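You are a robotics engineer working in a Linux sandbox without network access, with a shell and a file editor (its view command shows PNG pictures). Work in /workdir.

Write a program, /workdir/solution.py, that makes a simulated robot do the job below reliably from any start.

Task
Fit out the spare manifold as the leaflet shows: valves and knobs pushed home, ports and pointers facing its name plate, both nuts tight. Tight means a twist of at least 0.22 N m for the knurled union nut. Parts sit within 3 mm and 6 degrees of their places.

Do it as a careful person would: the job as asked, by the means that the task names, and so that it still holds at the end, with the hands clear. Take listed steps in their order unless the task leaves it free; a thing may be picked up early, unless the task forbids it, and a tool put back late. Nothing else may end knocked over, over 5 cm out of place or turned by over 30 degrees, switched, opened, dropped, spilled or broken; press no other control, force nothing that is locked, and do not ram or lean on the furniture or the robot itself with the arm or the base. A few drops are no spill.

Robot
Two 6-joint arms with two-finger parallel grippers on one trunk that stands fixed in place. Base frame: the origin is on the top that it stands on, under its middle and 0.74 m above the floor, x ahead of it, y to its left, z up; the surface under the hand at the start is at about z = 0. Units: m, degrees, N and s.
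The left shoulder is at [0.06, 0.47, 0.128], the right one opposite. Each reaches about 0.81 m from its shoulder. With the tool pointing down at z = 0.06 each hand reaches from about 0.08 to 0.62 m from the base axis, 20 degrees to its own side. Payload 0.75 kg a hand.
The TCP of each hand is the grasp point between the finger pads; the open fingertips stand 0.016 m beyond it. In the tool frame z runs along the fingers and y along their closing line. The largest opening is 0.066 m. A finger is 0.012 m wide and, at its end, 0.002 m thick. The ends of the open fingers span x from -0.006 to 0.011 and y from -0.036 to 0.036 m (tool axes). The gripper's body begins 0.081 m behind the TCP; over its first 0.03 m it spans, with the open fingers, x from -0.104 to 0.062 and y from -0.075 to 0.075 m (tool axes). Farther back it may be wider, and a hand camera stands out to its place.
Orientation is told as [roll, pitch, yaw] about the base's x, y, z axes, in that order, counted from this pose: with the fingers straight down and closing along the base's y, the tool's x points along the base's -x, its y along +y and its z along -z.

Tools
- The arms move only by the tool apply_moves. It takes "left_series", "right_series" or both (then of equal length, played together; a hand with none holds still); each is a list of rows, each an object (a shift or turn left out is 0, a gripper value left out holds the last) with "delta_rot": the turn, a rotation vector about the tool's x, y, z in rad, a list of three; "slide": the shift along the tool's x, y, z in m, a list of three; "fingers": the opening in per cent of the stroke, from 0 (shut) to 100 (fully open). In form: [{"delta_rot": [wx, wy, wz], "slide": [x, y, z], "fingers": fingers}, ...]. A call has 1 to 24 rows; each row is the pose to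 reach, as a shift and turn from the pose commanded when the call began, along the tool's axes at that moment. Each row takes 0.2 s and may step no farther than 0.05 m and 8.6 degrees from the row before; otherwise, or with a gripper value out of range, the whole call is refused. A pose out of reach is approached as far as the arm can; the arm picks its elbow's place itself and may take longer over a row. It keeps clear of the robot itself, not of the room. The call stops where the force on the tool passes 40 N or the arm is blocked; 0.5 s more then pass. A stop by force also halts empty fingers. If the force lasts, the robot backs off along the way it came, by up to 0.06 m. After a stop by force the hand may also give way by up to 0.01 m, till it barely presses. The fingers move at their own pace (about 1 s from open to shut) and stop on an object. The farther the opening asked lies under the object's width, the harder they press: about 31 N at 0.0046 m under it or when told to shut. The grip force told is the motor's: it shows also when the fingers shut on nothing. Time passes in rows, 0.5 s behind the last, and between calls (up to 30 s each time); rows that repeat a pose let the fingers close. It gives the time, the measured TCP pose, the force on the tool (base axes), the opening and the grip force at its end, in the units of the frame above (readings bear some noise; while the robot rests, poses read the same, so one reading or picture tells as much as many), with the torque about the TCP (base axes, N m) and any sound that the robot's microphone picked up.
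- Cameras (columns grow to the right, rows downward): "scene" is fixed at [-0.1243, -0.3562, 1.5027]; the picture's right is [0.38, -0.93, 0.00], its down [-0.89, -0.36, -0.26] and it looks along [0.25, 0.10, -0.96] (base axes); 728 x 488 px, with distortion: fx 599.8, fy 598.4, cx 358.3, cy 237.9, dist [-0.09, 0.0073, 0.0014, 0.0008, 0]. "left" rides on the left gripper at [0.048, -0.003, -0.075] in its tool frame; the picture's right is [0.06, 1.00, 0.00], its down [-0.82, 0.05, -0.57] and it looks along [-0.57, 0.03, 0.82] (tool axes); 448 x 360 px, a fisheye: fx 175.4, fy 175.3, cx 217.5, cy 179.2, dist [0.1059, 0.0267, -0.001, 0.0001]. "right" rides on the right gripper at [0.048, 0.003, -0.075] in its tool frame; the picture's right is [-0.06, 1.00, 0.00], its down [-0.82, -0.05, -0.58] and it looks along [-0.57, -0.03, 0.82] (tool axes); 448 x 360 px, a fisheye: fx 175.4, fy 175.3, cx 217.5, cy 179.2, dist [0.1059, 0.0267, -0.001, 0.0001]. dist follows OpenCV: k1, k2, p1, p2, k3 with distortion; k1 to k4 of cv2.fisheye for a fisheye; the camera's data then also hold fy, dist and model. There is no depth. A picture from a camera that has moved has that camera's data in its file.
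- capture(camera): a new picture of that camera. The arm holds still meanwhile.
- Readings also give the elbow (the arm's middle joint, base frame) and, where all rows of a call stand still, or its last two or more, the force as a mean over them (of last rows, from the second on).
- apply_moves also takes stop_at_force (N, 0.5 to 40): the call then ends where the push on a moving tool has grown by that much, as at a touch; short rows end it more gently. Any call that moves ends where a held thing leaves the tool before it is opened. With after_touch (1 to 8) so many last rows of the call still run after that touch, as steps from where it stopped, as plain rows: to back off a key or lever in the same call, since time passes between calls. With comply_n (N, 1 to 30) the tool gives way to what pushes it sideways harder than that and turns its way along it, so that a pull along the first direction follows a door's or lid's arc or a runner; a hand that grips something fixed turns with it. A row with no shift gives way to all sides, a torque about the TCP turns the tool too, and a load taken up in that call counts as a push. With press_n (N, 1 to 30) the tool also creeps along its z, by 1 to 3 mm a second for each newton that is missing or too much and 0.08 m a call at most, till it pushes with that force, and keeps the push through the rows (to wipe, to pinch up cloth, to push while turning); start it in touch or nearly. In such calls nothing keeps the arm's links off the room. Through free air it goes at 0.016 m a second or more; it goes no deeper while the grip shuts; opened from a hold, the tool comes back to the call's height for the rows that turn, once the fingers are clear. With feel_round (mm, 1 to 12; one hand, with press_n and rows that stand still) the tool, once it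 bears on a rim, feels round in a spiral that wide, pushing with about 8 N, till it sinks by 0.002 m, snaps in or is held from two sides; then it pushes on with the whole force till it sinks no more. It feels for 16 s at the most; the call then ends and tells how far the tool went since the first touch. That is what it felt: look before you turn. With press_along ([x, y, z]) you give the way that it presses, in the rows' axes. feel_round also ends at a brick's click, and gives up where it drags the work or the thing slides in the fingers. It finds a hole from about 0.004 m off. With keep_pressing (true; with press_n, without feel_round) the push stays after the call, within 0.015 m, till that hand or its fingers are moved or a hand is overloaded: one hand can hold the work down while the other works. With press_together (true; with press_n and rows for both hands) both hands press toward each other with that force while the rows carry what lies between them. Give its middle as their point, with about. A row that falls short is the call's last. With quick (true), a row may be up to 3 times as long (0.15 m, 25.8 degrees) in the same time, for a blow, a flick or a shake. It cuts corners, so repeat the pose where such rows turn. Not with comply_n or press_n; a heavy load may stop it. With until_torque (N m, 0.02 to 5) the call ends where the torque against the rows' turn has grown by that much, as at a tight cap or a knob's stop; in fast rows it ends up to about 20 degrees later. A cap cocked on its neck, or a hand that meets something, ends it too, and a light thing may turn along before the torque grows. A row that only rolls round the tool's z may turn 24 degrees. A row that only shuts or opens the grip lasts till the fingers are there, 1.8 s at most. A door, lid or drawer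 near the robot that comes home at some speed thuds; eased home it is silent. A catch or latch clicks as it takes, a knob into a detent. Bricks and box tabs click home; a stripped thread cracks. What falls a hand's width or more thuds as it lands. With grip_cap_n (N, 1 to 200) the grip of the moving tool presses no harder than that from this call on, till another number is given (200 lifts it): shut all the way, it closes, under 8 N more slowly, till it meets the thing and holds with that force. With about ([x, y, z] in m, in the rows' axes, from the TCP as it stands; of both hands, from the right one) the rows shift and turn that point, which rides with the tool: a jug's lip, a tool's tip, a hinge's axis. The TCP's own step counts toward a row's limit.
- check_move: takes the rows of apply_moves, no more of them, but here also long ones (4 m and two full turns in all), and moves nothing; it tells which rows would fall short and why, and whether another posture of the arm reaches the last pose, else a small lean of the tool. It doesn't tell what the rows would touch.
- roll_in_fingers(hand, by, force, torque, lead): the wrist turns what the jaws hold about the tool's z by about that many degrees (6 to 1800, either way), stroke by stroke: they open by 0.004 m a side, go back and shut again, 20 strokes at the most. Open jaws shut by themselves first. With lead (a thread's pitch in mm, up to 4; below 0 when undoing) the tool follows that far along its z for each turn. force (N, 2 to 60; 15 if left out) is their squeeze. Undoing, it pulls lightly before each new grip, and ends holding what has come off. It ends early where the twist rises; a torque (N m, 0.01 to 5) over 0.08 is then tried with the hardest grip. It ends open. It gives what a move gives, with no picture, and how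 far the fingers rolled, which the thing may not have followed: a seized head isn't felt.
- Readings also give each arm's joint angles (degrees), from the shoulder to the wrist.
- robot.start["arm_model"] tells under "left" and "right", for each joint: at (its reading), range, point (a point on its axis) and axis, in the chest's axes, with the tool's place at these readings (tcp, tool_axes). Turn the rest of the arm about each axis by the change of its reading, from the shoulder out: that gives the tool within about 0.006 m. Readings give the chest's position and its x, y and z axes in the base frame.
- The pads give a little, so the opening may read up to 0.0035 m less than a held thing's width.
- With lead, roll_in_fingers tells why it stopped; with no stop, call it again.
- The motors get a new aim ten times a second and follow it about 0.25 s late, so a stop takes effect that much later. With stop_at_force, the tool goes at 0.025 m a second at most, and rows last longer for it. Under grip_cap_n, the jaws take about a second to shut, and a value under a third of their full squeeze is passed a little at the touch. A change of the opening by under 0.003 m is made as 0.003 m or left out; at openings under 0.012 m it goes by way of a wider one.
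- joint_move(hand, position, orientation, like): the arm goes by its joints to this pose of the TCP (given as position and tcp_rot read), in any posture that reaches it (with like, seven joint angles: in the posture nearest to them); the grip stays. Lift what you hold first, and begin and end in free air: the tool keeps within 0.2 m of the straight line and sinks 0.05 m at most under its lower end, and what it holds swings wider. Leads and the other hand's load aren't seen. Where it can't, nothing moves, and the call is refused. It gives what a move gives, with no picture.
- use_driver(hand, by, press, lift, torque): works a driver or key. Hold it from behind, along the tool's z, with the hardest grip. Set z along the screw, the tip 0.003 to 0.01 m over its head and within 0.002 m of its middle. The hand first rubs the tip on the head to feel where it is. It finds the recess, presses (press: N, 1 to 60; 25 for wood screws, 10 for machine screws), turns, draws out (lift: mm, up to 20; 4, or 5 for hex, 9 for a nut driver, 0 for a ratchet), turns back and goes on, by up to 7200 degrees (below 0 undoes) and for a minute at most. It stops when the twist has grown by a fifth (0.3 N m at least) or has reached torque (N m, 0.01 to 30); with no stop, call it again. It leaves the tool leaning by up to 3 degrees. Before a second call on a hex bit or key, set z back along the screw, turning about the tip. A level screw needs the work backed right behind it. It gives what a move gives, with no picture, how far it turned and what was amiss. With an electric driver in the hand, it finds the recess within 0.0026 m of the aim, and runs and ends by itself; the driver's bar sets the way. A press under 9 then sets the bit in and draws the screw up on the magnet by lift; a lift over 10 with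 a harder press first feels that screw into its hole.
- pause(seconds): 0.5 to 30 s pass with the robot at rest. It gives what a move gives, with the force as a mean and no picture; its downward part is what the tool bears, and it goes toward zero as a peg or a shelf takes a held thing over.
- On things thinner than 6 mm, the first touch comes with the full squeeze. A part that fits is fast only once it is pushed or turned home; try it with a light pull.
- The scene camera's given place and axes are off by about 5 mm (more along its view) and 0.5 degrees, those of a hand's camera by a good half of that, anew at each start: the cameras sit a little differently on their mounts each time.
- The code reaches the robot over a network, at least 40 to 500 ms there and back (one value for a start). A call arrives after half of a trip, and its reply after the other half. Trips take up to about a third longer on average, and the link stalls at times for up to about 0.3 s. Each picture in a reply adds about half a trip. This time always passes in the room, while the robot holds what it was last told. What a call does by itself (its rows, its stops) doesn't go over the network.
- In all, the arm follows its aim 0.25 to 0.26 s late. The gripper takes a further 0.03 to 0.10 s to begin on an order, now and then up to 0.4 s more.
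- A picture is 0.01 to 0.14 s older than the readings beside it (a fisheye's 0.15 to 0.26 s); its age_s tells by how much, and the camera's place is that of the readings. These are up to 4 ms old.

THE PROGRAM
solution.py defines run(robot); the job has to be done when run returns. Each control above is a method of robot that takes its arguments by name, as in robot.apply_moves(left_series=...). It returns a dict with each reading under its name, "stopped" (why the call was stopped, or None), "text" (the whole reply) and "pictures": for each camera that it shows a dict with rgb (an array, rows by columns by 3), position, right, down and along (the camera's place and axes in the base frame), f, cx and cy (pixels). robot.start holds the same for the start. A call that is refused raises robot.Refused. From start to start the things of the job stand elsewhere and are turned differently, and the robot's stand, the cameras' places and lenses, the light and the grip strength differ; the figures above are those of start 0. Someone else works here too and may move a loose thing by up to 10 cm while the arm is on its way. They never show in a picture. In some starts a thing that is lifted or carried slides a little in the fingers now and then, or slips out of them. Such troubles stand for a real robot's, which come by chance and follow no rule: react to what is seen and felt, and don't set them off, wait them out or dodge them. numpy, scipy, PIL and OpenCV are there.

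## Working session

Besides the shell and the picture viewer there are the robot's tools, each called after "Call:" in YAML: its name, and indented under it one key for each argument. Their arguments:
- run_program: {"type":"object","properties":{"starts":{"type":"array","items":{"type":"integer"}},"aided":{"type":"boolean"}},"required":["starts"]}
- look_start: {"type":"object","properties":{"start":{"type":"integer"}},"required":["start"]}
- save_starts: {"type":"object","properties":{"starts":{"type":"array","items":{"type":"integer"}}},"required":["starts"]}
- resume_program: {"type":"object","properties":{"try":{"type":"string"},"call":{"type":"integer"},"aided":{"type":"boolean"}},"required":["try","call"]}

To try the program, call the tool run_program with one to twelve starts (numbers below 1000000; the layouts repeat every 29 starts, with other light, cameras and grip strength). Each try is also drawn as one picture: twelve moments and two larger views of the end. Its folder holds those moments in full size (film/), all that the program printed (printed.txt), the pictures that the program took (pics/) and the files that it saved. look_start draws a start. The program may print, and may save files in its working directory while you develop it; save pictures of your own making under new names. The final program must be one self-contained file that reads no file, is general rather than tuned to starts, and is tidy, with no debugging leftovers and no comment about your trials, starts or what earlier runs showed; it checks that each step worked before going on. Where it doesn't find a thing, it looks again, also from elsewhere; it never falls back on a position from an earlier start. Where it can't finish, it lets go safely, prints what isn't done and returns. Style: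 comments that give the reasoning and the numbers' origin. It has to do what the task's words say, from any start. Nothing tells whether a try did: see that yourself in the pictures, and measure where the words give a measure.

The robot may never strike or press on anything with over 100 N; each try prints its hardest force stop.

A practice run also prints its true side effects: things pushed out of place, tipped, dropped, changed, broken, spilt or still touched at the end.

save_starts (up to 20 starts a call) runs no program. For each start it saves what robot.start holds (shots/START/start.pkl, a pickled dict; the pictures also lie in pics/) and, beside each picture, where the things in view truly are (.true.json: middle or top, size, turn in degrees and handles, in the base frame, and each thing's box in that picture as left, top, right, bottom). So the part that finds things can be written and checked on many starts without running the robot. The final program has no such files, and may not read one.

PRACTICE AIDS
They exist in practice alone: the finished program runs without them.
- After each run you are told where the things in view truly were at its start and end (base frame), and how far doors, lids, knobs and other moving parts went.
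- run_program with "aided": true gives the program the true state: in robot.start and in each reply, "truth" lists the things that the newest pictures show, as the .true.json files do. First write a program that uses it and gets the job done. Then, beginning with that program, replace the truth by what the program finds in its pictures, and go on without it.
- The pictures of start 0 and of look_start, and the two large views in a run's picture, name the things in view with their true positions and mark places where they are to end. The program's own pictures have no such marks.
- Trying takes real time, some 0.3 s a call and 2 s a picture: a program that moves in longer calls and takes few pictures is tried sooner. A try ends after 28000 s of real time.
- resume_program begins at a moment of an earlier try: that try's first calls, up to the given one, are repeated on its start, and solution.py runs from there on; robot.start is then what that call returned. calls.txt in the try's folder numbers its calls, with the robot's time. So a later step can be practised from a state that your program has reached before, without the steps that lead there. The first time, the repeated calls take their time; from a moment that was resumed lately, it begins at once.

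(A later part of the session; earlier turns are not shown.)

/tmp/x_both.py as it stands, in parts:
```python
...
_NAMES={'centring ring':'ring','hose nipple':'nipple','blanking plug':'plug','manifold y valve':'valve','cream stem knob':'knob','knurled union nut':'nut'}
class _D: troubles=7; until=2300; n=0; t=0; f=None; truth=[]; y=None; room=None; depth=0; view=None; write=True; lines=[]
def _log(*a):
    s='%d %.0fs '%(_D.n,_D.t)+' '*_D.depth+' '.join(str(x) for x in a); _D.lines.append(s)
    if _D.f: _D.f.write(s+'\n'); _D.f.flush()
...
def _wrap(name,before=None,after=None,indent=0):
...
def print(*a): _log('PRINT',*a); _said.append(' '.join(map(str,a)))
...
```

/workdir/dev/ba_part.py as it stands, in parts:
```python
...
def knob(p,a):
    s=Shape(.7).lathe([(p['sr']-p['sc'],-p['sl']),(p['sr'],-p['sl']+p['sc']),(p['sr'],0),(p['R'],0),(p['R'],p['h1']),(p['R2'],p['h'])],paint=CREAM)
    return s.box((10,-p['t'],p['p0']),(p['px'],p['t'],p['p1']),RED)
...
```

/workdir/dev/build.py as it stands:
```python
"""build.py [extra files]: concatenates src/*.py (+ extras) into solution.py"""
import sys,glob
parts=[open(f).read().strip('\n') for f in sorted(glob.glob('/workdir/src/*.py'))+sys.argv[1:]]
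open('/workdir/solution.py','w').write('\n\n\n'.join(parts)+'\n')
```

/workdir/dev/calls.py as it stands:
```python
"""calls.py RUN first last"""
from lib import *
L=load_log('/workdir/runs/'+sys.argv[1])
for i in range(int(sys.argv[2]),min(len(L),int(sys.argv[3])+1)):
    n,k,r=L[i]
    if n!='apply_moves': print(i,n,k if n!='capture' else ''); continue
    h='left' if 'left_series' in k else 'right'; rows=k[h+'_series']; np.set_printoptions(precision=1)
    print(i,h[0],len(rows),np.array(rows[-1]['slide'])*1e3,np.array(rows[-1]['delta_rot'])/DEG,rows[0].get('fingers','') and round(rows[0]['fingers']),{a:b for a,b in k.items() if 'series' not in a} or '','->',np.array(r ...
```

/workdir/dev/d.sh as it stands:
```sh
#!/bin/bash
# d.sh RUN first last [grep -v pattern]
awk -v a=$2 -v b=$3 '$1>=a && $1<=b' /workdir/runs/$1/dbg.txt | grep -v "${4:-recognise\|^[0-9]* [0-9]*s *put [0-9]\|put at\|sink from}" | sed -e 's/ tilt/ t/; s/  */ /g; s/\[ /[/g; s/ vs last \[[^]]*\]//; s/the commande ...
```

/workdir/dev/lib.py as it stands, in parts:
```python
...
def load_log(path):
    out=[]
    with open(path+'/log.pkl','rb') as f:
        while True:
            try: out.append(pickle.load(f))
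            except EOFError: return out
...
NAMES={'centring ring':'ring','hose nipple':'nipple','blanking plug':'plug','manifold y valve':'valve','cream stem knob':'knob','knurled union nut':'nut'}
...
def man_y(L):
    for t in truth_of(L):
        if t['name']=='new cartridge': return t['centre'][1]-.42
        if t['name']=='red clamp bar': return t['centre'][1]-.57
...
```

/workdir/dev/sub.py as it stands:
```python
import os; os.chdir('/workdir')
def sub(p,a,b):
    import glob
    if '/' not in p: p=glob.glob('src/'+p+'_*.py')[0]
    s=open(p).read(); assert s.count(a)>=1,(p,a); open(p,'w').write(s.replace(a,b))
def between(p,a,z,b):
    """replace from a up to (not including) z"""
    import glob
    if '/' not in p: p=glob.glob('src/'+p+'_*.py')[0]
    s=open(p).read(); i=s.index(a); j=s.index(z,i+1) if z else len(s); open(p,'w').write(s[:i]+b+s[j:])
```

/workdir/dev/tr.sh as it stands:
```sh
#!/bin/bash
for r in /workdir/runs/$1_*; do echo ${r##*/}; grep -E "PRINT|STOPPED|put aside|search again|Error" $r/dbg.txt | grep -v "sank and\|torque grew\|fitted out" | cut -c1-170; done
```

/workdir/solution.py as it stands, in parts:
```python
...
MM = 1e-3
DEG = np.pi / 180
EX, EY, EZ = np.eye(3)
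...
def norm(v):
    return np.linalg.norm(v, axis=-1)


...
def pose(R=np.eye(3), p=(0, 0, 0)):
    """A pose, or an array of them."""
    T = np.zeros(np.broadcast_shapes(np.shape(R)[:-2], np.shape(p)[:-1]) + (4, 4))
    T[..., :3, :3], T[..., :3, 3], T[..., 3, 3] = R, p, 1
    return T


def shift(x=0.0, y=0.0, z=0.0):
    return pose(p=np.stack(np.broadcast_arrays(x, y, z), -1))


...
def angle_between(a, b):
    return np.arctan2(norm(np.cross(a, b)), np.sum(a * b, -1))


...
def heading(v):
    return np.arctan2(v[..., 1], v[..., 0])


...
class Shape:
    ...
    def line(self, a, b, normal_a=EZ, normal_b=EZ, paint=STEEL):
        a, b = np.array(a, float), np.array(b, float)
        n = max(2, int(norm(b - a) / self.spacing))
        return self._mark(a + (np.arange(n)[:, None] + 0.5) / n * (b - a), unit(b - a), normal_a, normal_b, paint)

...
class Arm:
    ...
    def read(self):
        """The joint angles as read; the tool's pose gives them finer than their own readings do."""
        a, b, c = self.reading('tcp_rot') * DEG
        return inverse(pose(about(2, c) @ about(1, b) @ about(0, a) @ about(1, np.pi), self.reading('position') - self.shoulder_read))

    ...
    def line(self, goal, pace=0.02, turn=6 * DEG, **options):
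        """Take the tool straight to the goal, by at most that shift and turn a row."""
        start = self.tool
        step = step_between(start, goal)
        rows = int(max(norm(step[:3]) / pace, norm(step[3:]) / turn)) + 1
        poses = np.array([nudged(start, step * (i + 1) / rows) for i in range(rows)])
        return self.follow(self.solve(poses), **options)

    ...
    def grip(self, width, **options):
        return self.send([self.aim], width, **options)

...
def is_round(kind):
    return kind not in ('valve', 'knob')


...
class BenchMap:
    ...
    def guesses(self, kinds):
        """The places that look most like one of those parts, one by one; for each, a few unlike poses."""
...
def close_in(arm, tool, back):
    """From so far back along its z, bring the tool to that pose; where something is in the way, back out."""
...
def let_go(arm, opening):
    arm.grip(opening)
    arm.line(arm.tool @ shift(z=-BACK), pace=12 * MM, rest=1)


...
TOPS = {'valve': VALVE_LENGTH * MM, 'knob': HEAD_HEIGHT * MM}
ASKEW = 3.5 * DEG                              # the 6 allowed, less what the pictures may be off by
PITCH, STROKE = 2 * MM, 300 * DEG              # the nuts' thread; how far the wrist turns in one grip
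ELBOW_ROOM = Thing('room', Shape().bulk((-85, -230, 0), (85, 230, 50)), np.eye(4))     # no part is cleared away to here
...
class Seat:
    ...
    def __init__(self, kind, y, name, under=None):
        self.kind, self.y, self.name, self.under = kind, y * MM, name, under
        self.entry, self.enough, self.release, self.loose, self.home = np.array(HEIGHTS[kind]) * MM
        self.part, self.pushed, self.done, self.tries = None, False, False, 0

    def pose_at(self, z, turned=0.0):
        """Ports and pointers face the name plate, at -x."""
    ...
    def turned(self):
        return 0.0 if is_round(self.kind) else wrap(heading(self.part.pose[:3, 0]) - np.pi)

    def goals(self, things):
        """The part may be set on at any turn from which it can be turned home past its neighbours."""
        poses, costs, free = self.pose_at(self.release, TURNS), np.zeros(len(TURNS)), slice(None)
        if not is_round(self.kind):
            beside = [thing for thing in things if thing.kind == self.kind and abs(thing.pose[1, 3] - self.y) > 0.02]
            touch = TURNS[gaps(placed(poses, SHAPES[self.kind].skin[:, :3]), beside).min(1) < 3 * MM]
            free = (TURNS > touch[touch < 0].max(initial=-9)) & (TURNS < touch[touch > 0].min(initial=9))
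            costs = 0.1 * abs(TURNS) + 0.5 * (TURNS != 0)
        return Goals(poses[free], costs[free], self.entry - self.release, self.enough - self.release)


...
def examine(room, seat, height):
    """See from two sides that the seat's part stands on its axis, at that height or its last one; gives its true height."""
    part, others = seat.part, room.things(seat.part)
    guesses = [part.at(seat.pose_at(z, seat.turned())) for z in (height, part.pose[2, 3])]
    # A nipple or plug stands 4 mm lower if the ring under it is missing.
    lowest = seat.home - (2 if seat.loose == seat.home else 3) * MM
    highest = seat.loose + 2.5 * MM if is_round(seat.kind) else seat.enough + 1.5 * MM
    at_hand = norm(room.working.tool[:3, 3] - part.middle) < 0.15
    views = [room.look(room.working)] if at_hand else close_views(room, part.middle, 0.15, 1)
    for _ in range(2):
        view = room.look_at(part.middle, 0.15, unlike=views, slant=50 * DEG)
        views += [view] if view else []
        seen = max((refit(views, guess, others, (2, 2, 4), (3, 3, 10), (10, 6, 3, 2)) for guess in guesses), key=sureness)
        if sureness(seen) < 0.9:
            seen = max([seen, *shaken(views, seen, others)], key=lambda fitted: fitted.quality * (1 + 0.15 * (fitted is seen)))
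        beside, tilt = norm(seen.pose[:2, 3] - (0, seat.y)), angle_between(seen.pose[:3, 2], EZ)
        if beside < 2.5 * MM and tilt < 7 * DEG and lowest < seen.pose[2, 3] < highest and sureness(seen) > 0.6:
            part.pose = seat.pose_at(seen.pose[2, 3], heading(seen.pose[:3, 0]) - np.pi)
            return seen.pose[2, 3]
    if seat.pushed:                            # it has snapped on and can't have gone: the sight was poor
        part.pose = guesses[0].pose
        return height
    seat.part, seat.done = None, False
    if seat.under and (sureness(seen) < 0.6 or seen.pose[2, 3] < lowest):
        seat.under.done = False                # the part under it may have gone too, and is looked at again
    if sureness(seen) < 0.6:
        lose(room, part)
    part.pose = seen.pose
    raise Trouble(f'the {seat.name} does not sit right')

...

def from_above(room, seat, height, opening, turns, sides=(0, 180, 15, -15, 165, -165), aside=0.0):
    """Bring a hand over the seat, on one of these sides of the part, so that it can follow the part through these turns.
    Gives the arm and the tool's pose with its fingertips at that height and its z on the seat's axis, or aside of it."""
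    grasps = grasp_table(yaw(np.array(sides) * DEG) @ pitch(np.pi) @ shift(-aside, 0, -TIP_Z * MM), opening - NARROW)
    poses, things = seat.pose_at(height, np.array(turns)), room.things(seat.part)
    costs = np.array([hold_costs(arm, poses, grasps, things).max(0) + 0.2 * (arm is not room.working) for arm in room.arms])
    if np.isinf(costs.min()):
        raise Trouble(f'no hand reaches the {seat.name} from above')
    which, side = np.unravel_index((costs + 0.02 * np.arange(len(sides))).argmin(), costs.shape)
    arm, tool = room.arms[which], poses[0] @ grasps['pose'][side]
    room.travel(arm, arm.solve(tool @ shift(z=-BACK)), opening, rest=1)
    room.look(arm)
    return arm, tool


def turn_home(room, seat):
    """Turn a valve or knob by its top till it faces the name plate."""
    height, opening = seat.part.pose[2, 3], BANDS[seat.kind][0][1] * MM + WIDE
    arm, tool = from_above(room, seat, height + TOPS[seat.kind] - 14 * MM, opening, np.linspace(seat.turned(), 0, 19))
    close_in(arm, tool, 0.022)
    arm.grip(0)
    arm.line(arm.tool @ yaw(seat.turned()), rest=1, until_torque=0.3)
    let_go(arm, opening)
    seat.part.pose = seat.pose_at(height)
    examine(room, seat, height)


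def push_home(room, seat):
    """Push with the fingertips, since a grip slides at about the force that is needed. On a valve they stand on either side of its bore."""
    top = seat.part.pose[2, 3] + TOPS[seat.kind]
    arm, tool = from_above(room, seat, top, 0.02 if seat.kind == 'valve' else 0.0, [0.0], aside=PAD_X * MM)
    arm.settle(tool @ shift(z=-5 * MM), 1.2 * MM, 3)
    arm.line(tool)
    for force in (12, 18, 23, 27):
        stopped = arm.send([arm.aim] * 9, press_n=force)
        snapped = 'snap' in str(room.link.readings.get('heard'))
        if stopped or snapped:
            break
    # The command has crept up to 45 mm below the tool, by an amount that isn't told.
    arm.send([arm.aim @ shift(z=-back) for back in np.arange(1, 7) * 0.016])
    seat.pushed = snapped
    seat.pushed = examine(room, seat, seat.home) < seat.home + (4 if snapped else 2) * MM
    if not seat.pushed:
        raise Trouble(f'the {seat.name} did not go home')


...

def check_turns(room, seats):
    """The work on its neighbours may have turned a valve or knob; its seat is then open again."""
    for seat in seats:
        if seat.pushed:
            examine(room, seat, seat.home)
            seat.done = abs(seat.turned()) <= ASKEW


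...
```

Call:
run_program:
  starts: [141,117,118,121,123,124,125]
  aided: true

```text
start 141: the program ran to its end; ended at 1250 s after 762 calls; force stops 0; side effects: none; picture: runs/029_start141/film.png
truly, at the start (base frame, m): centring ring middle [0.223, -0.022, 0.012], turned -157.0 degrees; hose nipple middle [0.378, -0.26, 0.02], turned -35.0 degrees; centring ring middle [0.382, -0.2, 0.006], turned 18.0 degrees; blanking plug middle [0.161, -0.316, 0.02], turned -90.0 degrees; manifold y valve middle [0.081, -0.665, 0.015], turned 128.0 degrees; cream stem knob middle [0.3, -0.098, 0.012], turned 12.0 degrees; manifold y valve middle [0.426, -0.57, 0.018], turned 115.0 degrees; cream stem knob middle [0.189, -0.23, 0.012], turned -15.0 degrees; manifold y valve middle [0.43, -0.444, 0.015], turned -92.0 degrees; cream stem knob middle [0.411, 0.112, 0.012], turned -25.0 degrees; manifold y valve middle [0.497, -0.753, 0.019], turned -84.0 degrees; cream stem knob middle [0.437, -0.171, 0.013], turned 123.0 degrees; knurled union nut middle [0.143, 0.051, 0.013], turned -24.0 degrees; knurled union nut middle [0.061, -0.103, 0.013], turned 86.0 degrees; black thumb nut middle [0.285, 0.294, 0.124], turned -90.0 degrees; red clamp bar middle [0.285, 0.25, 0.109], turned -90.0 degrees
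truly, at the end (base frame, m): hose nipple middle [0.28, -0.158, 0.114], turned -36.0 degrees; blanking plug middle [0.28, -0.482, 0.114], turned -46.0 degrees; manifold y valve middle [0.261, -0.352, 0.105], turned -90.0 degrees; cream stem knob middle [0.274, -0.224, 0.143], turned -90.0 degrees; manifold y valve middle [0.261, -0.288, 0.105], turned -89.0 degrees; cream stem knob middle [0.274, -0.287, 0.143], turned -91.0 degrees; manifold y valve middle [0.261, -0.416, 0.105], turned -90.0 degrees; cream stem knob middle [0.274, -0.416, 0.143], turned -91.0 degrees; manifold y valve middle [0.261, -0.224, 0.105], turned -91.0 degrees; cream stem knob middle [0.274, -0.352, 0.143], turned -89.0 degrees; knurled union nut middle [0.28, -0.158, 0.092], turned -24.0 degrees; knurled union nut middle [0.28, -0.482, 0.092], turned -32.0 degrees; black thumb nut middle [0.285, 0.294, 0.124], turned -90.0 degrees; red clamp bar middle [0.285, 0.25, 0.109], turned -90.0 degrees; black thumb nut middle [0.285, 0.206, 0.124], turned -90.0 degrees; clear trap hood middle [0.285, 0.25, 0.068], turned -90.0 degrees
0 troubles; The manifold is fitted out.; t 1250 cpu 114 s, 322 MB

start 117: the program ran to its end; ended at 1658 s after 896 calls; force stops 0; side effects: none; picture: runs/029_start117/film.png
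truly, at the start (base frame, m): centring ring middle [0.446, 0.125, 0.006], turned -123.0 degrees; hose nipple middle [0.441, 0.386, 0.02], turned -38.0 degrees; centring ring middle [0.064, 0.143, 0.006], turned 67.0 degrees; blanking plug middle [0.432, 0.041, 0.02], turned -124.0 degrees; manifold y valve middle [0.389, -0.082, 0.015], turned 146.0 degrees; cream stem knob middle [0.205, 0.059, 0.012], turned 136.0 degrees; manifold y valve middle [0.354, -0.39, 0.021], turned 106.0 degrees; cream stem knob middle [0.229, 0.202, 0.013], turned 89.0 degrees; manifold y valve middle [0.226, -0.063, 0.018], turned 167.0 degrees; cream stem knob middle [0.303, 0.257, 0.019], turned -29.0 degrees; manifold y valve middle [0.339, -0.248, 0.021], turned 0.0 degrees; cream stem knob middle [0.192, 0.314, 0.012], turned 177.0 degrees; knurled union nut middle [0.081, 0.287, 0.013], turned 98.0 degrees; knurled union nut middle [0.376, 0.112, 0.013], turned 132.0 degrees; leaflet middle [0.594, -0.064, 0.133], turned -87.0 degrees; fittings board middle [0.335, 0.27, 0.015], turned -90.0 degrees
truly, at the end (base frame, m): hose nipple middle [0.28, 0.142, 0.114], turned 109.0 degrees; blanking plug middle [0.28, -0.182, 0.114], turned -139.0 degrees; manifold y valve middle [0.261, 0.012, 0.105], turned -89.0 degrees; cream stem knob middle [0.274, -0.052, 0.143], turned -91.0 degrees; manifold y valve middle [0.261, -0.052, 0.105], turned -90.0 degrees; cream stem knob middle [0.274, -0.116, 0.143], turned -91.0 degrees; manifold y valve middle [0.261, 0.076, 0.105], turned -89.0 degrees; cream stem knob middle [0.274, 0.076, 0.143], turned -91.0 degrees; manifold y valve middle [0.261, -0.116, 0.105], turned -90.0 degrees; cream stem knob middle [0.274, 0.013, 0.143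], turned -89.0 degrees; knurled union nut middle [0.28, 0.142, 0.092], turned -21.0 degrees; knurled union nut middle [0.28, -0.182, 0.092], turned 118.0 degrees; black thumb nut middle [0.285, 0.506, 0.124], turned -90.0 degrees; red clamp bar middle [0.285, 0.55, 0.109], turned -90.0 degrees; black thumb nut middle [0.285, 0.594, 0.124], turned -90.0 degrees; clear trap hood middle [0.285, 0.55, 0.068], turned -90.0 degrees
2 troubles; The manifold is fitted out.; t 1658 cpu 108 s, 289 MB

start 118: the program ran to its end; ended at 1378 s after 781 calls; force stops 0; side effects: none; picture: runs/029_start118/film.png
truly, at the start (base frame, m): centring ring middle [0.155, 0.042, 0.006], turned -135.0 degrees; hose nipple middle [0.373, 0.006, 0.02], turned -116.0 degrees; centring ring middle [0.261, 0.165, 0.012], turned 131.0 degrees; blanking plug middle [0.203, -0.032, 0.02], turned 79.0 degrees; manifold y valve middle [0.37, -0.557, 0.015], turned 155.0 degrees; cream stem knob middle [0.484, 0.048, 0.012], turned -39.0 degrees; manifold y valve middle [0.253, -0.521, 0.016], turned -109.0 degrees; cream stem knob middle [0.355, -0.149, 0.015], turned 73.0 degrees; manifold y valve middle [0.451, -0.175, 0.015], turned 139.0 degrees; cream stem knob middle [0.38, -0.066, 0.012], turned -73.0 degrees; manifold y valve middle [0.433, -0.41, 0.018], turned 11.0 degrees; cream stem knob middle [0.13, -0.163, 0.013], turned -113.0 degrees; knurled union nut middle [0.4, 0.29, 0.013], turned 142.0 degrees; knurled union nut middle [0.128, -0.043, 0.013], turned 88.0 degrees; fittings board middle [0.346, 0.167, 0.015], turned -90.0 degrees; new cartridge middle [0.275, 0.3, 0.028], turned -90.0 degrees
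truly, at the end (base frame, m): hose nipple middle [0.28, 0.043, 0.114], turned -118.0 degrees; blanking plug middle [0.28, -0.282, 0.114], turned 30.0 degrees; manifold y valve middle [0.261, -0.152, 0.105], turned -91.0 degrees; cream stem knob middle [0.274, -0.024, 0.143], turned -90.0 degrees; manifold y valve middle [0.261, -0.088, 0.105], turned -90.0 degrees; cream stem knob middle [0.274, -0.216, 0.143], turned -91.0 degrees; manifold y valve middle [0.261, -0.024, 0.105], turned -90.0 degrees; cream stem knob middle [0.274, -0.152, 0.143], turned -90.0 degrees; manifold y valve middle [0.261, -0.216, 0.105], turned -90.0 degrees; cream stem knob middle [0.274, -0.088, 0.143], turned -90.0 degrees; knurled union nut middle [0.28, 0.042, 0.092], turned 170.0 degrees; knurled union nut middle [0.28, -0.282, 0.092], turned -104.0 degrees; black thumb nut middle [0.285, 0.494, 0.124], turned -90.0 degrees; black thumb nut middle [0.285, 0.406, 0.124], turned -90.0 degrees; red clamp bar middle [0.285, 0.45, 0.109], turned -90.0 degrees; clear trap hood middle [0.285, 0.45, 0.068], turned -90.0 degrees
0 troubles; The manifold is fitted out.; t 1378 cpu 119 s, 298 MB

start 121: the program ran to its end; ended at 1632 s after 866 calls; force stops 0; side effects: none; picture: runs/029_start121/film.png
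truly, at the start (base frame, m): centring ring middle [0.346, 0.263, 0.006], turned 149.0 degrees; hose nipple middle [0.462, 0.29, 0.02], turned -161.0 degrees; centring ring middle [0.169, -0.012, 0.006], turned 169.0 degrees; blanking plug middle [0.42, -0.006, 0.02], turned 177.0 degrees; manifold y valve middle [0.368, -0.212, 0.015], turned -100.0 degrees; cream stem knob middle [0.178, 0.11, 0.012], turned -22.0 degrees; manifold y valve middle [0.462, -0.28, 0.015], turned 164.0 degrees; cream stem knob middle [0.349, -0.1, 0.012], turned -27.0 degrees; manifold y valve middle [0.41, -0.404, 0.019], turned 146.0 degrees; cream stem knob middle [0.485, 0.174, 0.012], turned 135.0 degrees; manifold y valve middle [0.201, -0.261, 0.016], turned 161.0 degrees; cream stem knob middle [0.229, 0.064, 0.016], turned -172.0 degrees; knurled union nut middle [0.335, -0.021, 0.016], turned 118.0 degrees; knurled union nut middle [0.169, -0.069, 0.013], turned 110.0 degrees; fittings board middle [0.335, 0.17, 0.015], turned -90.0 degrees; new cartridge middle [0.275, 0.3, 0.028], turned -90.0 degrees
truly, at the end (base frame, m): hose nipple middle [0.28, 0.042, 0.114], turned 151.0 degrees; blanking plug middle [0.28, -0.283, 0.114], turned 146.0 degrees; manifold y valve middle [0.261, -0.152, 0.105], turned -90.0 degrees; cream stem knob middle [0.274, -0.024, 0.143], turned -89.0 degrees; manifold y valve middle [0.261, -0.024, 0.105], turned -90.0 degrees; cream stem knob middle [0.272, -0.086, 0.143], turned -89.0 degrees; manifold y valve middle [0.26, -0.086, 0.105], turned -93.0 degrees; cream stem knob middle [0.274, -0.216, 0.143], turned -90.0 degrees; manifold y valve middle [0.261, -0.216, 0.105], turned -91.0 degrees; cream stem knob middle [0.274, -0.151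, 0.143], turned -90.0 degrees; knurled union nut middle [0.28, 0.042, 0.092], turned 179.0 degrees; knurled union nut middle [0.28, -0.282, 0.092], turned 21.0 degrees; black thumb nut middle [0.285, 0.494, 0.124], turned -90.0 degrees; black thumb nut middle [0.285, 0.406, 0.124], turned -90.0 degrees; red clamp bar middle [0.285, 0.45, 0.109], turned -90.0 degrees; clear trap hood middle [0.285, 0.45, 0.068], turned -90.0 degrees
3 troubles; The manifold is fitted out.; t 1632 cpu 155 s, 301 MB

start 123: the program ran to its end; ended at 1606 s after 884 calls; force stops 0; side effects: none; picture: runs/029_start123/film.png
truly, at the start (base frame, m): centring ring middle [0.369, -0.038, 0.006], turned -166.0 degrees; hose nipple middle [0.156, 0.053, 0.02], turned -61.0 degrees; centring ring middle [0.152, 0.291, 0.006], turned -79.0 degrees; blanking plug middle [0.103, 0.074, 0.02], turned 51.0 degrees; manifold y valve middle [0.112, -0.046, 0.015], turned -97.0 degrees; cream stem knob middle [0.427, 0.37, 0.012], turned 11.0 degrees; manifold y valve middle [0.366, -0.434, 0.021], turned -118.0 degrees; cream stem knob middle [0.367, -0.09, 0.012], turned 43.0 degrees; manifold y valve middle [0.424, -0.26, 0.02], turned 53.0 degrees; cream stem knob middle [0.444, -0.051, 0.012], turned -90.0 degrees; manifold y valve middle [0.127, -0.186, 0.015], turned 0.0 degrees; cream stem knob middle [0.456, 0.192, 0.012], turned -143.0 degrees; knurled union nut middle [0.608, 0.245, 0.013], turned -24.0 degrees; knurled union nut middle [0.457, 0.084, 0.013], turned -159.0 degrees; fittings board middle [0.339, 0.282, 0.015], turned -90.0 degrees; leaflet middle [0.611, -0.015, 0.133], turned -89.0 degrees
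truly, at the end (base frame, m): hose nipple middle [0.28, 0.142, 0.114], turned 108.0 degrees; blanking plug middle [0.28, -0.182, 0.114], turned -49.0 degrees; manifold y valve middle [0.261, -0.116, 0.105], turned -90.0 degrees; cream stem knob middle [0.274, -0.116, 0.143], turned -91.0 degrees; manifold y valve middle [0.261, 0.012, 0.105], turned -89.0 degrees; cream stem knob middle [0.274, 0.076, 0.143], turned -92.0 degrees; manifold y valve middle [0.261, 0.076, 0.105], turned -90.0 degrees; cream stem knob middle [0.274, -0.052, 0.143], turned -90.0 degrees; manifold y valve middle [0.261, -0.052, 0.105], turned -91.0 degrees; cream stem knob middle [0.274, 0.012, 0.143], turned -91.0 degrees; knurled union nut middle [0.28, -0.182, 0.092], turned -118.0 degrees; knurled union nut middle [0.28, 0.142, 0.092], turned -130.0 degrees; black thumb nut middle [0.285, 0.506, 0.124], turned -90.0 degrees; red clamp bar middle [0.285, 0.55, 0.109], turned -90.0 degrees; black thumb nut middle [0.285, 0.594, 0.124], turned -90.0 degrees; clear trap hood middle [0.285, 0.55, 0.068], turned -90.0 degrees
3 troubles; The manifold is fitted out.; t 1606 cpu 148 s, 280 MB

start 124: the program ran to its end; ended at 1359 s after 817 calls; force stops 0; side effects: none; picture: runs/029_start124/film.png
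truly, at the start (base frame, m): centring ring middle [0.189, 0.142, 0.006], turned 134.0 degrees; hose nipple middle [0.072, 0.13, 0.02], turned 103.0 degrees; centring ring middle [0.183, -0.028, 0.006], turned 154.0 degrees; blanking plug middle [0.359, 0.039, 0.01], turned 59.0 degrees; manifold y valve middle [0.19, -0.286, 0.019], turned 146.0 degrees; cream stem knob middle [0.549, 0.271, 0.012], turned -176.0 degrees; manifold y valve middle [0.124, -0.16, 0.015], turned -19.0 degrees; cream stem knob middle [0.439, 0.411, 0.012], turned 142.0 degrees; manifold y valve middle [0.436, 0.004, 0.015], turned 8.0 degrees; cream stem knob middle [0.12, 0.239, 0.012], turned 142.0 degrees; manifold y valve middle [0.446, -0.136, 0.015], turned 86.0 degrees; cream stem knob middle [0.432, 0.286, 0.028], turned -105.0 degrees; knurled union nut middle [0.473, 0.132, 0.013], turned 35.0 degrees; knurled union nut middle [0.392, 0.143, 0.013], turned 27.0 degrees; black thumb nut middle [0.285, 0.506, 0.124], turned -90.0 degrees; fittings board middle [0.344, 0.253, 0.015], turned -90.0 degrees
truly, at the end (base frame, m): hose nipple middle [0.28, 0.142, 0.114], turned -33.0 degrees; blanking plug middle [0.28, -0.181, 0.114], turned 121.0 degrees; manifold y valve middle [0.261, -0.052, 0.105], turned -91.0 degrees; cream stem knob middle [0.274, -0.116, 0.143], turned -90.0 degrees; manifold y valve middle [0.261, -0.116, 0.105], turned -91.0 degrees; cream stem knob middle [0.274, 0.012, 0.143], turned -89.0 degrees; manifold y valve middle [0.261, 0.076, 0.105], turned -90.0 degrees; cream stem knob middle [0.274, -0.052, 0.143], turned -90.0 degrees; manifold y valve middle [0.261, 0.012, 0.105], turned -90.0 degrees; cream stem knob middle [0.274, 0.076,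 0.143], turned -89.0 degrees; knurled union nut middle [0.28, -0.182, 0.092], turned -98.0 degrees; knurled union nut middle [0.28, 0.142, 0.092], turned -49.0 degrees; black thumb nut middle [0.285, 0.506, 0.124], turned -90.0 degrees; red clamp bar middle [0.285, 0.55, 0.109], turned -90.0 degrees; black thumb nut middle [0.285, 0.594, 0.124], turned -90.0 degrees; clear trap hood middle [0.285, 0.55, 0.068], turned -90.0 degrees
1 troubles; The manifold is fitted out.; t 1359 cpu 104 s, 300 MB

start 125: the program ran to its end; ended at 1400 s after 838 calls; force stops 0; side effects: none; picture: runs/029_start125/film.png
truly, at the start (base frame, m): centring ring middle [0.437, 0.365, 0.006], turned -17.0 degrees; hose nipple middle [0.196, 0.243, 0.023], turned 82.0 degrees; centring ring middle [0.423, 0.023, 0.006], turned -76.0 degrees; blanking plug middle [0.198, 0.01, 0.02], turned 110.0 degrees; manifold y valve middle [0.106, -0.061, 0.015], turned 118.0 degrees; cream stem knob middle [0.075, 0.214, 0.012], turned -55.0 degrees; manifold y valve middle [0.108, -0.255, 0.015], turned -113.0 degrees; cream stem knob middle [0.488, 0.288, 0.02], turned 41.0 degrees; manifold y valve middle [0.416, -0.09, 0.015], turned 154.0 degrees; cream stem knob middle [0.108, 0.32, 0.012], turned -5.0 degrees; manifold y valve middle [0.32, -0.458, 0.019], turned -114.0 degrees; cream stem knob middle [0.08, 0.065, 0.013], turned 68.0 degrees; knurled union nut middle [0.443, 0.155, 0.013], turned 89.0 degrees; knurled union nut middle [0.336, 0.001, 0.016], turned -62.0 degrees; fittings board middle [0.335, 0.27, 0.015], turned -90.0 degrees; black thumb nut middle [0.285, 0.506, 0.124], turned -90.0 degrees
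truly, at the end (base frame, m): hose nipple middle [0.28, 0.142, 0.114], turned -159.0 degrees; blanking plug middle [0.28, -0.182, 0.114], turned 21.0 degrees; manifold y valve middle [0.261, 0.076, 0.105], turned -90.0 degrees; cream stem knob middle [0.273, 0.012, 0.143], turned -89.0 degrees; manifold y valve middle [0.261, -0.116, 0.105], turned -90.0 degrees; cream stem knob middle [0.273, -0.053, 0.143], turned -90.0 degrees; manifold y valve middle [0.261, 0.012, 0.105], turned -91.0 degrees; cream stem knob middle [0.274, 0.076, 0.143], turned -91.0 degrees; manifold y valve middle [0.261, -0.053, 0.105], turned -90.0 degrees; cream stem knob middle [0.274, -0.116, 0.143], turned -92.0 degrees; knurled union nut middle [0.28, 0.142, 0.092], turned 147.0 degrees; knurled union nut middle [0.28, -0.182, 0.092], turned 168.0 degrees; black thumb nut middle [0.285, 0.506, 0.124], turned -90.0 degrees; red clamp bar middle [0.285, 0.55, 0.109], turned -90.0 degrees; black thumb nut middle [0.285, 0.594, 0.124], turned -90.0 degrees; clear trap hood middle [0.285, 0.55, 0.068], turned -90.0 degrees
1 troubles; The manifold is fitted out.; t 1400 cpu 104 s, 303 MB
```

```bash
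cd /workdir; dev/tr.sh 029
```

```text
029_start117
130 258s PRINT right centring ring: the fingers did not close on the ring as planned
185 350s PRINT blanking plug: a nut was not where it had been seen
029_start118
029_start121
85 179s PRINT left centring ring: the fingers did not close on the ring as planned
118 241s PRINT right centring ring: a ring was not where it had been seen
628 1211s PRINT knob 1: the knob 1 did not go home
029_start123
268 548s   STOPPED stopped in row 6 (left hand): the held thing left the tool; the commanded pose is now the measured one
268 548s PRINT right union nut: a nut slipped out of the fingers
567 1092s PRINT valve 4: the valve sits in the fingers so that it cannot be set down there
567 1092s == put aside
677 1267s PRINT knob 1: the knob 1 did not go home
029_start124
355 663s PRINT valve 1: a valve was not where it had been seen
029_start125
354 670s PRINT valve 1: a valve was not where it had been seen
029_start141
```

```bash
cd /workdir && cat > dev/t45.py <<'EOF'
"""history of the truth at a seat: t45.py RUN y_mm"""
from lib import *
L=load_log('/workdir/runs/'+sys.argv[1]); y=man_y(L)+float(sys.argv[2])/1e3; last=None
for i,(n,k,r) in enumerate(L):
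    T=r.get('truth'); T=(T if isinstance(T,list) else T.get('things',[])) if T else []
    c=[(t['name'][-5:],((np.array(t['centre'])-(.28,y,0))*1e3).round().astype(int).tolist(),t['yaw'],t.get('tilt')) for t in T if abs(t['centre'][1]-y)<.025 and abs(t['centre'][0]-.275)<.03 and .09<t['centre'][2]<.16 and t['name'] in NAMES]
    if c and c!=last and n!='capture': print(i,n[:5],{a:b for a,b in k.items() if 'series' not in a and a in('press_n','feel_round','until_torque')} or '',*c); last=c
EOF
cd dev; export OMP_NUM_THREADS=1; python t45.py 029_start121 32 | tail -42; grep -n "valve 2\|knob 2" ../runs/029_start121/dbg.txt | cut -c1-170
```

```text
451 apply  ('valve', [-20, -4, 139], -89.0, 1)
453 apply  ('valve', [-19, -3, 130], -89.0, 1)
454 apply  ('valve', [-19, -1, 131], -89.0, 1)
455 apply  ('valve', [-18, 0, 131], -90.0, 1)
457 apply  ('valve', [-19, -3, 128], -89.0, 1)
458 apply  ('valve', [-20, -1, 130], -89.0, 1)
459 apply  ('valve', [-20, -2, 126], -89.0, 0)
460 apply  ('valve', [-19, 0, 120], -90.0, 0)
461 apply  ('valve', [-19, 0, 118], -90.0, 0)
462 apply {'press_n': 6, 'feel_round': 3} ('valve', [-18, 0, 108], -91.0, 1)
475 apply {'press_n': 12} ('valve', [-18, 1, 105], -91.0, 1)
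476 apply  ('valve', [-19, 0, 105], -91.0, 1)
671 apply  (' knob', [-6, 0, 159], -93.0, 0) ('valve', [-19, 0, 105], -91.0, 1)
672 apply  (' knob', [-5, 1, 154], -93.0, 0) ('valve', [-19, 1, 105], -91.0, 0)
673 apply {'press_n': 6, 'feel_round': 3} (' knob', [-6, 1, 145], -94.0, 1) ('valve', [-19, 2, 105], -93.0, 1)
674 apply  (' knob', [-6, 1, 145], -94.0, 0) ('valve', [-19, 2, 105], -93.0, 1)
684 apply  (' knob', [-6, 0, 145], -94.0, 1) ('valve', [-19, 1, 105], -93.0, 0)
685 apply {'until_torque': 0.3} (' knob', [-6, 0, 145], -91.0, 1) ('valve', [-19, 1, 105], -93.0, 0)
686 apply  (' knob', [-6, 0, 145], -90.0, 1) ('valve', [-19, 1, 105], -93.0, 0)
696 apply  (' knob', [-6, 0, 145], -90.0, 0) ('valve', [-19, 1, 105], -93.0, 0)
697 apply {'press_n': 12} (' knob', [-5, 1, 143], -90.0, 1) ('valve', [-19, 1, 105], -93.0, 0)
698 apply  (' knob', [-6, 0, 143], -91.0, 0) ('valve', [-19, 1, 105], -93.0, 0)
731 apply {'press_n': 6, 'feel_round': 3} (' knob', [-7, 1, 143], -89.0, 2) ('valve', [-20, 1, 105], -93.0, 2)
732 apply  (' knob', [-8, 2, 143], -89.0, 3) ('valve', [-20, 2, 105], -93.0, 2)
734 apply  (' knob', [-8, 2, 143], -89.0, 2) ('valve', [-20, 2, 105], -93.0, 2)
169:439 910s == bring valve 2
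182:469 968s  examine valve 2 z68.5 xy [-0.1  0.6] valve[-18.4  32.2 107.8] tilt2 hd178 s1.10(e0.58) axerr[-0.4 -0.2 -0.2] tt1 dh-1 2
183:469 968s == fasten valve 2 turned -2.0 False
188:480 985s  examine valve 2 z66.1 xy [-0.2  0.3] valve[-18.7  32.2 105.2] tilt1 hd179 s1.34(e0.72) axerr[0.3 0.2 0.2] tt1 dh-0 2
189:480 985s == fasten valve 2 turned -1.1 True
273:652 1252s == bring knob 2
287:679 1299s  examine knob 2 z146.1 xy [-0.2  0.9] knob[ -5.6  33.3 144.5] tilt0 hd176 s2.03(e0.73) axerr[ 0.4  0.3 -0.5] tt0 dh0 2
288:679 1299s == fasten knob 2 turned -3.9 False
291:690 1314s  examine knob 2 z145.6 xy [-0.2 -0. ] knob[ -5.7  32.  144.1] tilt0 hd180 s2.13(e0.74) axerr[ 0.3 -0.  -0.9] tt1 dh-0 2
292:690 1314s == fasten knob 2 turned -0.1 False
297:702 1331s  examine knob 2 z143.4 xy [-0.1  0.4] knob[ -5.6  32.4 141.9] tilt1 hd179 s1.94(e0.69) axerr[ 0.4  0.5 -1.1] tt0 dh0 2
298:702 1331s == fasten knob 2 turned -0.7 True
356:836 1581s examine valve 2 z65.7 xy [-0.3 -0. ] valve[-19.6  33.7 104.5] tilt1 hd177 s1.51(e0.81) axerr[ 0.4 -0.3 -0.5] tt2 dh0 2
360:857 1616s examine knob 2 z144.6 xy [-2.3  1.6] knob[ -7.7  33.5 142.9] tilt2 hd-179 s2.11(e0.75) axerr[ 0.3 -0.5 -0.1] tt2 dh-0 3
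```

```bash
cd /workdir && export OMP_NUM_THREADS=1; W=200 dev/d.sh 029_start121 703 745 recognise; python dev/calls.py 029_start121 724 736 | cut -c1-220; cd dev;  python t45.py 029_start121 -32 | tail -14
```

```text
705 take left knob[-50.3 186.2 11.3] t91 hd-169 s1.27(e0.56) err[0.7 2.2 -4.7] tt91 ty-172 band [0. 0. 7.] lean 60 cost 1.2 toolz [0. -0.5 -0.8]
710 last look knob[-50.8 183.7 15. ] t91 hd-169 s1.71(e0.60) err[0.2 -0.3 -1. ] tt91 ty-172
714 closed in [0.1 0.8 0.6 -0.1 0. -0.2] q [-59.8 12. 123.9 -42.9 20.5 -123.1]
717 held w27.4 vs plan [-0.6 0.3 -0.7 -1. 0.4 0.9] knob[-52.6 184.2 63.8] t92 hd-170 s1.88(e0.66) err[-0.6 0.2 -1.2] tt91 ty-172
717 put 24
722 held w27.4 vs plan [-0.6 0.3 -0.7 -1. 0.4 0.9] knob[3.8 -39.6 175.4] t0 hd-75 s1.63(e0.57) axerr[-0.3 -1.7 0.4] tt1 dh1
726 held w27.4 vs plan [-0.6 0.3 -0.7 -1. 0.4 0.9] knob[2.4 -37.7 167.2] t0 hd-75 s1.68(e0.59) axerr[-0.7 -1.7 0.2] tt1 dh1
728 sink from [1.6 -0.6 13.2] q [-56. 48.3 42.7 -58. 67.6 76.4]
731 press 6 [0.1 -28.3 164.5] F [-7. 13.1 5. ] w27.6
731 sunk [-3.4 -2.5 -2. ] F [-7. 13.1 5. ] w27.6
733 anchor moved [0.5 -0.3 0.1] in 1.0 s
738 examine knob 3 z150.1 xy [-2.2 -1.1] knob[-0.5 -38.3 148.4] t2 hd-73 s2.12(e0.74) axerr[-0.5 -0.3 0.4] tt2 dh0 2
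738 == fasten knob 3 turned 107.0 False
742 above right q [56.2 4.3 85.1 -0.4 90.5 -50.8]
744 closed in [-0.1 0.6 -0.2 -0.1 0.1 -0. ] q [56.2 5.3 94.3 -0.1 80.5 -50.8]
724 l 2 [-1.1 -1.9  0.5] [0.1 0.  0.1]   -> [ 284.4 -147.7  179.1] F [ 15.7 -22.    0.2] Tz -0.2 w 0.0274   
725 l 2 [-0.9 -1.4  0.3] [0.1 0.  0. ]   -> [ 282.8 -147.1  180.6] F [ 14.4 -22.5   1.4] Tz -0.21 w 0.0274   
726 capture 
727 l 1 [18.5  4.8  9.2] [ 0.9  0.9 -1.3]   -> [ 282.6 -145.9  182.4] F [-10.2  13.7  -1.6] Tz 0.22 w 0.0274   
728 l 1 [8.4 1.8 7.8] [ 0.2  0.4 -0.7]   -> [ 283.5 -147.2  176.5] F [ 2.1 -2.1  5. ] Tz -0.18 w 0.0274   
729 l 2 [-7.9 -1.6 -6.9] [-0.8 -0.8  1.3]   -> [ 282.9 -147.8  175.4] F [ 11.  -15.8   5.4] Tz -0.21 w 0.0274   
730 l 4 [9.9 1.6 5.5] [ 0.1  0.1 -0.2]   -> [ 281.9 -147.6  168.9] F [ 11.7 -18.2   6.4] Tz -0.22 w 0.0274   
731 l 3 [0. 0. 0.] [0. 0. 0.]  {'press_n': 6, 'feel_round': 3, 'press_along': [0.8748942330330459, 0.012768958329277148, 0.48414567509036305]} -> [ 278.2 -149.1  161.4] F [-7.  13.1  5. ] Tz 0.3 w 0.0276   
732 l 1 [0. 0. 0.] [0. 0. 0.] 68  -> [ 278.4 -148.8  160.9] F [-4.4  7.8  6.9] Tz -0.08 w 0.0438   
733 joint_move {'hand': 'left', 'position': [0.27852017335475654, -0.14868742270283908, 0.182094670853176], 'orientation': [-6.181471412591077, -61.91779630298337, -109.60373881611913], 'like': [57.2, 45.3, 0.0, 52.3, 60
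734 l 6 [ -6.5  -2.5 -61.1] [-0.2 -0.3  0.6]   -> [ 300.5 -106.3  186.1] F [ 12.1 -16.7  -0.1] Tz 0.22 w 0.0444   
735 capture 
736 l 2 [-39.5  -2.8 -19.7] [-0.7  0.   0.6] 100  -> [ 301.6 -106.5  224.7] F [-1.   0.5 -6.4] Tz 0.19 w 0.066   
514 apply  ('valve', [-9, -17, 113], -29.0, 0)
515 apply {'until_torque': 0.3} ('valve', [-19, 0, 113], -90.0, 0)
526 apply {'press_n': 12} ('valve', [-18, 0, 111], -90.0, 1)
527 apply {'press_n': 18} ('valve', [-19, 0, 105], -90.0, 1)
528 apply  ('valve', [-19, 0, 105], -90.0, 0)
730 apply  ('valve', [-19, 0, 105], -90.0, 0) (' knob', [2, -5, 155], 14.0, 2)
731 apply {'press_n': 6, 'feel_round': 3} ('valve', [-20, 0, 105], -90.0, 2) (' knob', [0, -6, 148], 17.0, 2)
732 apply  ('valve', [-20, 0, 105], -90.0, 1) (' knob', [0, -6, 148], 17.0, 2)
745 apply  ('valve', [-19, 0, 105], -90.0, 0) (' knob', [1, -6, 148], 17.0, 0)
746 apply {'until_torque': 0.3} ('valve', [-19, 0, 105], -90.0, 0) (' knob', [-6, 0, 149], -90.0, 0)
757 apply {'press_n': 12} ('valve', [-19, 0, 105], -90.0, 1) (' knob', [-5, 2, 148], -90.0, 3)
758 apply {'press_n': 18} ('valve', [-19, 0, 105], -90.0, 1) (' knob', [-5, 2, 148], -90.0, 4)
759 apply {'press_n': 23} ('valve', [-18, 1, 106], -90.0, 2) (' knob', [-5, 3, 143], -90.0, 3)
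760 apply  ('valve', [-19, 0, 105], -90.0, 1) (' knob', [-6, 1, 143], -90.0, 1)
```

```bash
cd /workdir/dev && cat > /tmp/e.py <<'EOF'
from sub import *
sub('k','''ASKEW = 3.5 * DEG                              # the 6 allowed, less what the pictures may be off by
''','''ASKEW, ASIDE = 3.5 * DEG, 2 * MM               # the 6 degrees and 3 mm allowed, less what the pictures may be off by
SIDES = (0, 180, 15, -15, 165, -165)           # degrees; hands that close across a valve's port or a knob's pointer
''')
sub('k','''        self.part, self.pushed, self.done, self.tries = None, False, False, 0
''','''        self.part, self.pushed, self.done, self.tries = None, False, False, 0
        self.beside = np.zeros(2)              # how far off the seat's axis the part was last seen
''')
sub('k','''    def goals(self, things):''','''    def leans(self):
        """A valve has some play on its spigot, which shows at its knob."""
        return self.kind == 'knob' and norm(self.beside) > ASIDE

    def goals(self, things):''')
sub('k','''    highest = seat.loose + 2.5 * MM if is_round(seat.kind) else seat.enough + 1.5 * MM
''','''    highest = seat.loose + 2.5 * MM if is_round(seat.kind) else seat.enough + 1.5 * MM
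    farthest = (5 if seat.pushed else 2.5) * MM
''')
sub('k','''        beside, tilt = norm(seen.pose[:2, 3] - (0, seat.y)), angle_between(seen.pose[:3, 2], EZ)
        if beside < 2.5 * MM and tilt''','''        seat.beside, tilt = seen.pose[:2, 3] - (0, seat.y), angle_between(seen.pose[:3, 2], EZ)
        if norm(seat.beside) < farthest and tilt''')
sub('k','''        part.pose = guesses[0].pose
        return height''','''        part.pose, seat.beside = guesses[0].pose, np.zeros(2)
        return height''')
sub('k','sides=(0, 180, 15, -15, 165, -165), aside=0.0','sides=SIDES, aside=0.0')
sub('k','def turn_home(room, seat):','def turn_home(room, seat, sides=SIDES):')
sub('k','np.linspace(seat.turned(), 0, 19))','np.linspace(seat.turned(), 0, 19), sides)')
sub('k','''def push_home(room, seat):''','''def set_upright(room, seat):
    """Fingers that close along the lean bring a knob back onto its axis; they must keep 45 degrees off its pointer."""
    side = max((0, 45, -45), key=lambda side: abs(np.sin(heading(seat.beside) - side * DEG)))
    turn_home(room, seat, (side, side + 180))


def push_home(room, seat):''')
sub('k','''        push_home(room, seat)
    else:
        seat.done = True
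''','''        push_home(room, seat)
    elif seat.leans():
        set_upright(room, seat)
    else:
        seat.done = True
''')
sub('k','''    """The work on its neighbours may have turned a valve or knob; its seat is then open again."""''','''    """The work on its neighbours may have turned or tilted a valve or knob; its seat is then open again."""''')
sub('k','seat.done = abs(seat.turned()) <= ASKEW','seat.done = abs(seat.turned()) <= ASKEW and not seat.leans()')
sub('k','def check_turns(','def check_again(')
sub('l','check_turns','check_again')
EOF
python -c "import sys; sys.path.insert(0,'.'); exec(open('/tmp/e.py').read())"
cat > x_lean.py <<'EOF'
_CA=check_again; _once=[]
def check_again(room,seats):
    if not _once:
        _once.append(1); rng=np.random.default_rng(_D.n)
        for seat in [s for s in seats if s.kind=='knob' and s.done][::2]:
            arm,tool=from_above(room,seat,seat.home+4*MM,.045,[0.]); close_in(arm,tool,.022); arm.grip(0)
            a=rng.uniform(0,6.28); d=.009*np.array([np.cos(a),np.sin(a),0]); _log('LEAN',seat.name,d*1e3)
            arm.line(shift(*d)@arm.tool,rest=1); let_go(arm,.05)
    _CA(room,seats)
_wrap('set_upright',lambda room,seat:_log('UPRIGHT',seat.name,seat.beside*1e3))
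EOF
cd ..; cat dev/x_dbg.py dev/x_lean.py > /tmp/x_both.py; python dev/build.py /tmp/x_both.py && sed -i 's/troubles=7; until=2300/troubles=14; until=2800/' solution.py && python -c "import ast;ast.parse(open('solution.py').read())"; grep -n "check_turns" -r src dev/*.py
```

```text
(no output)
```

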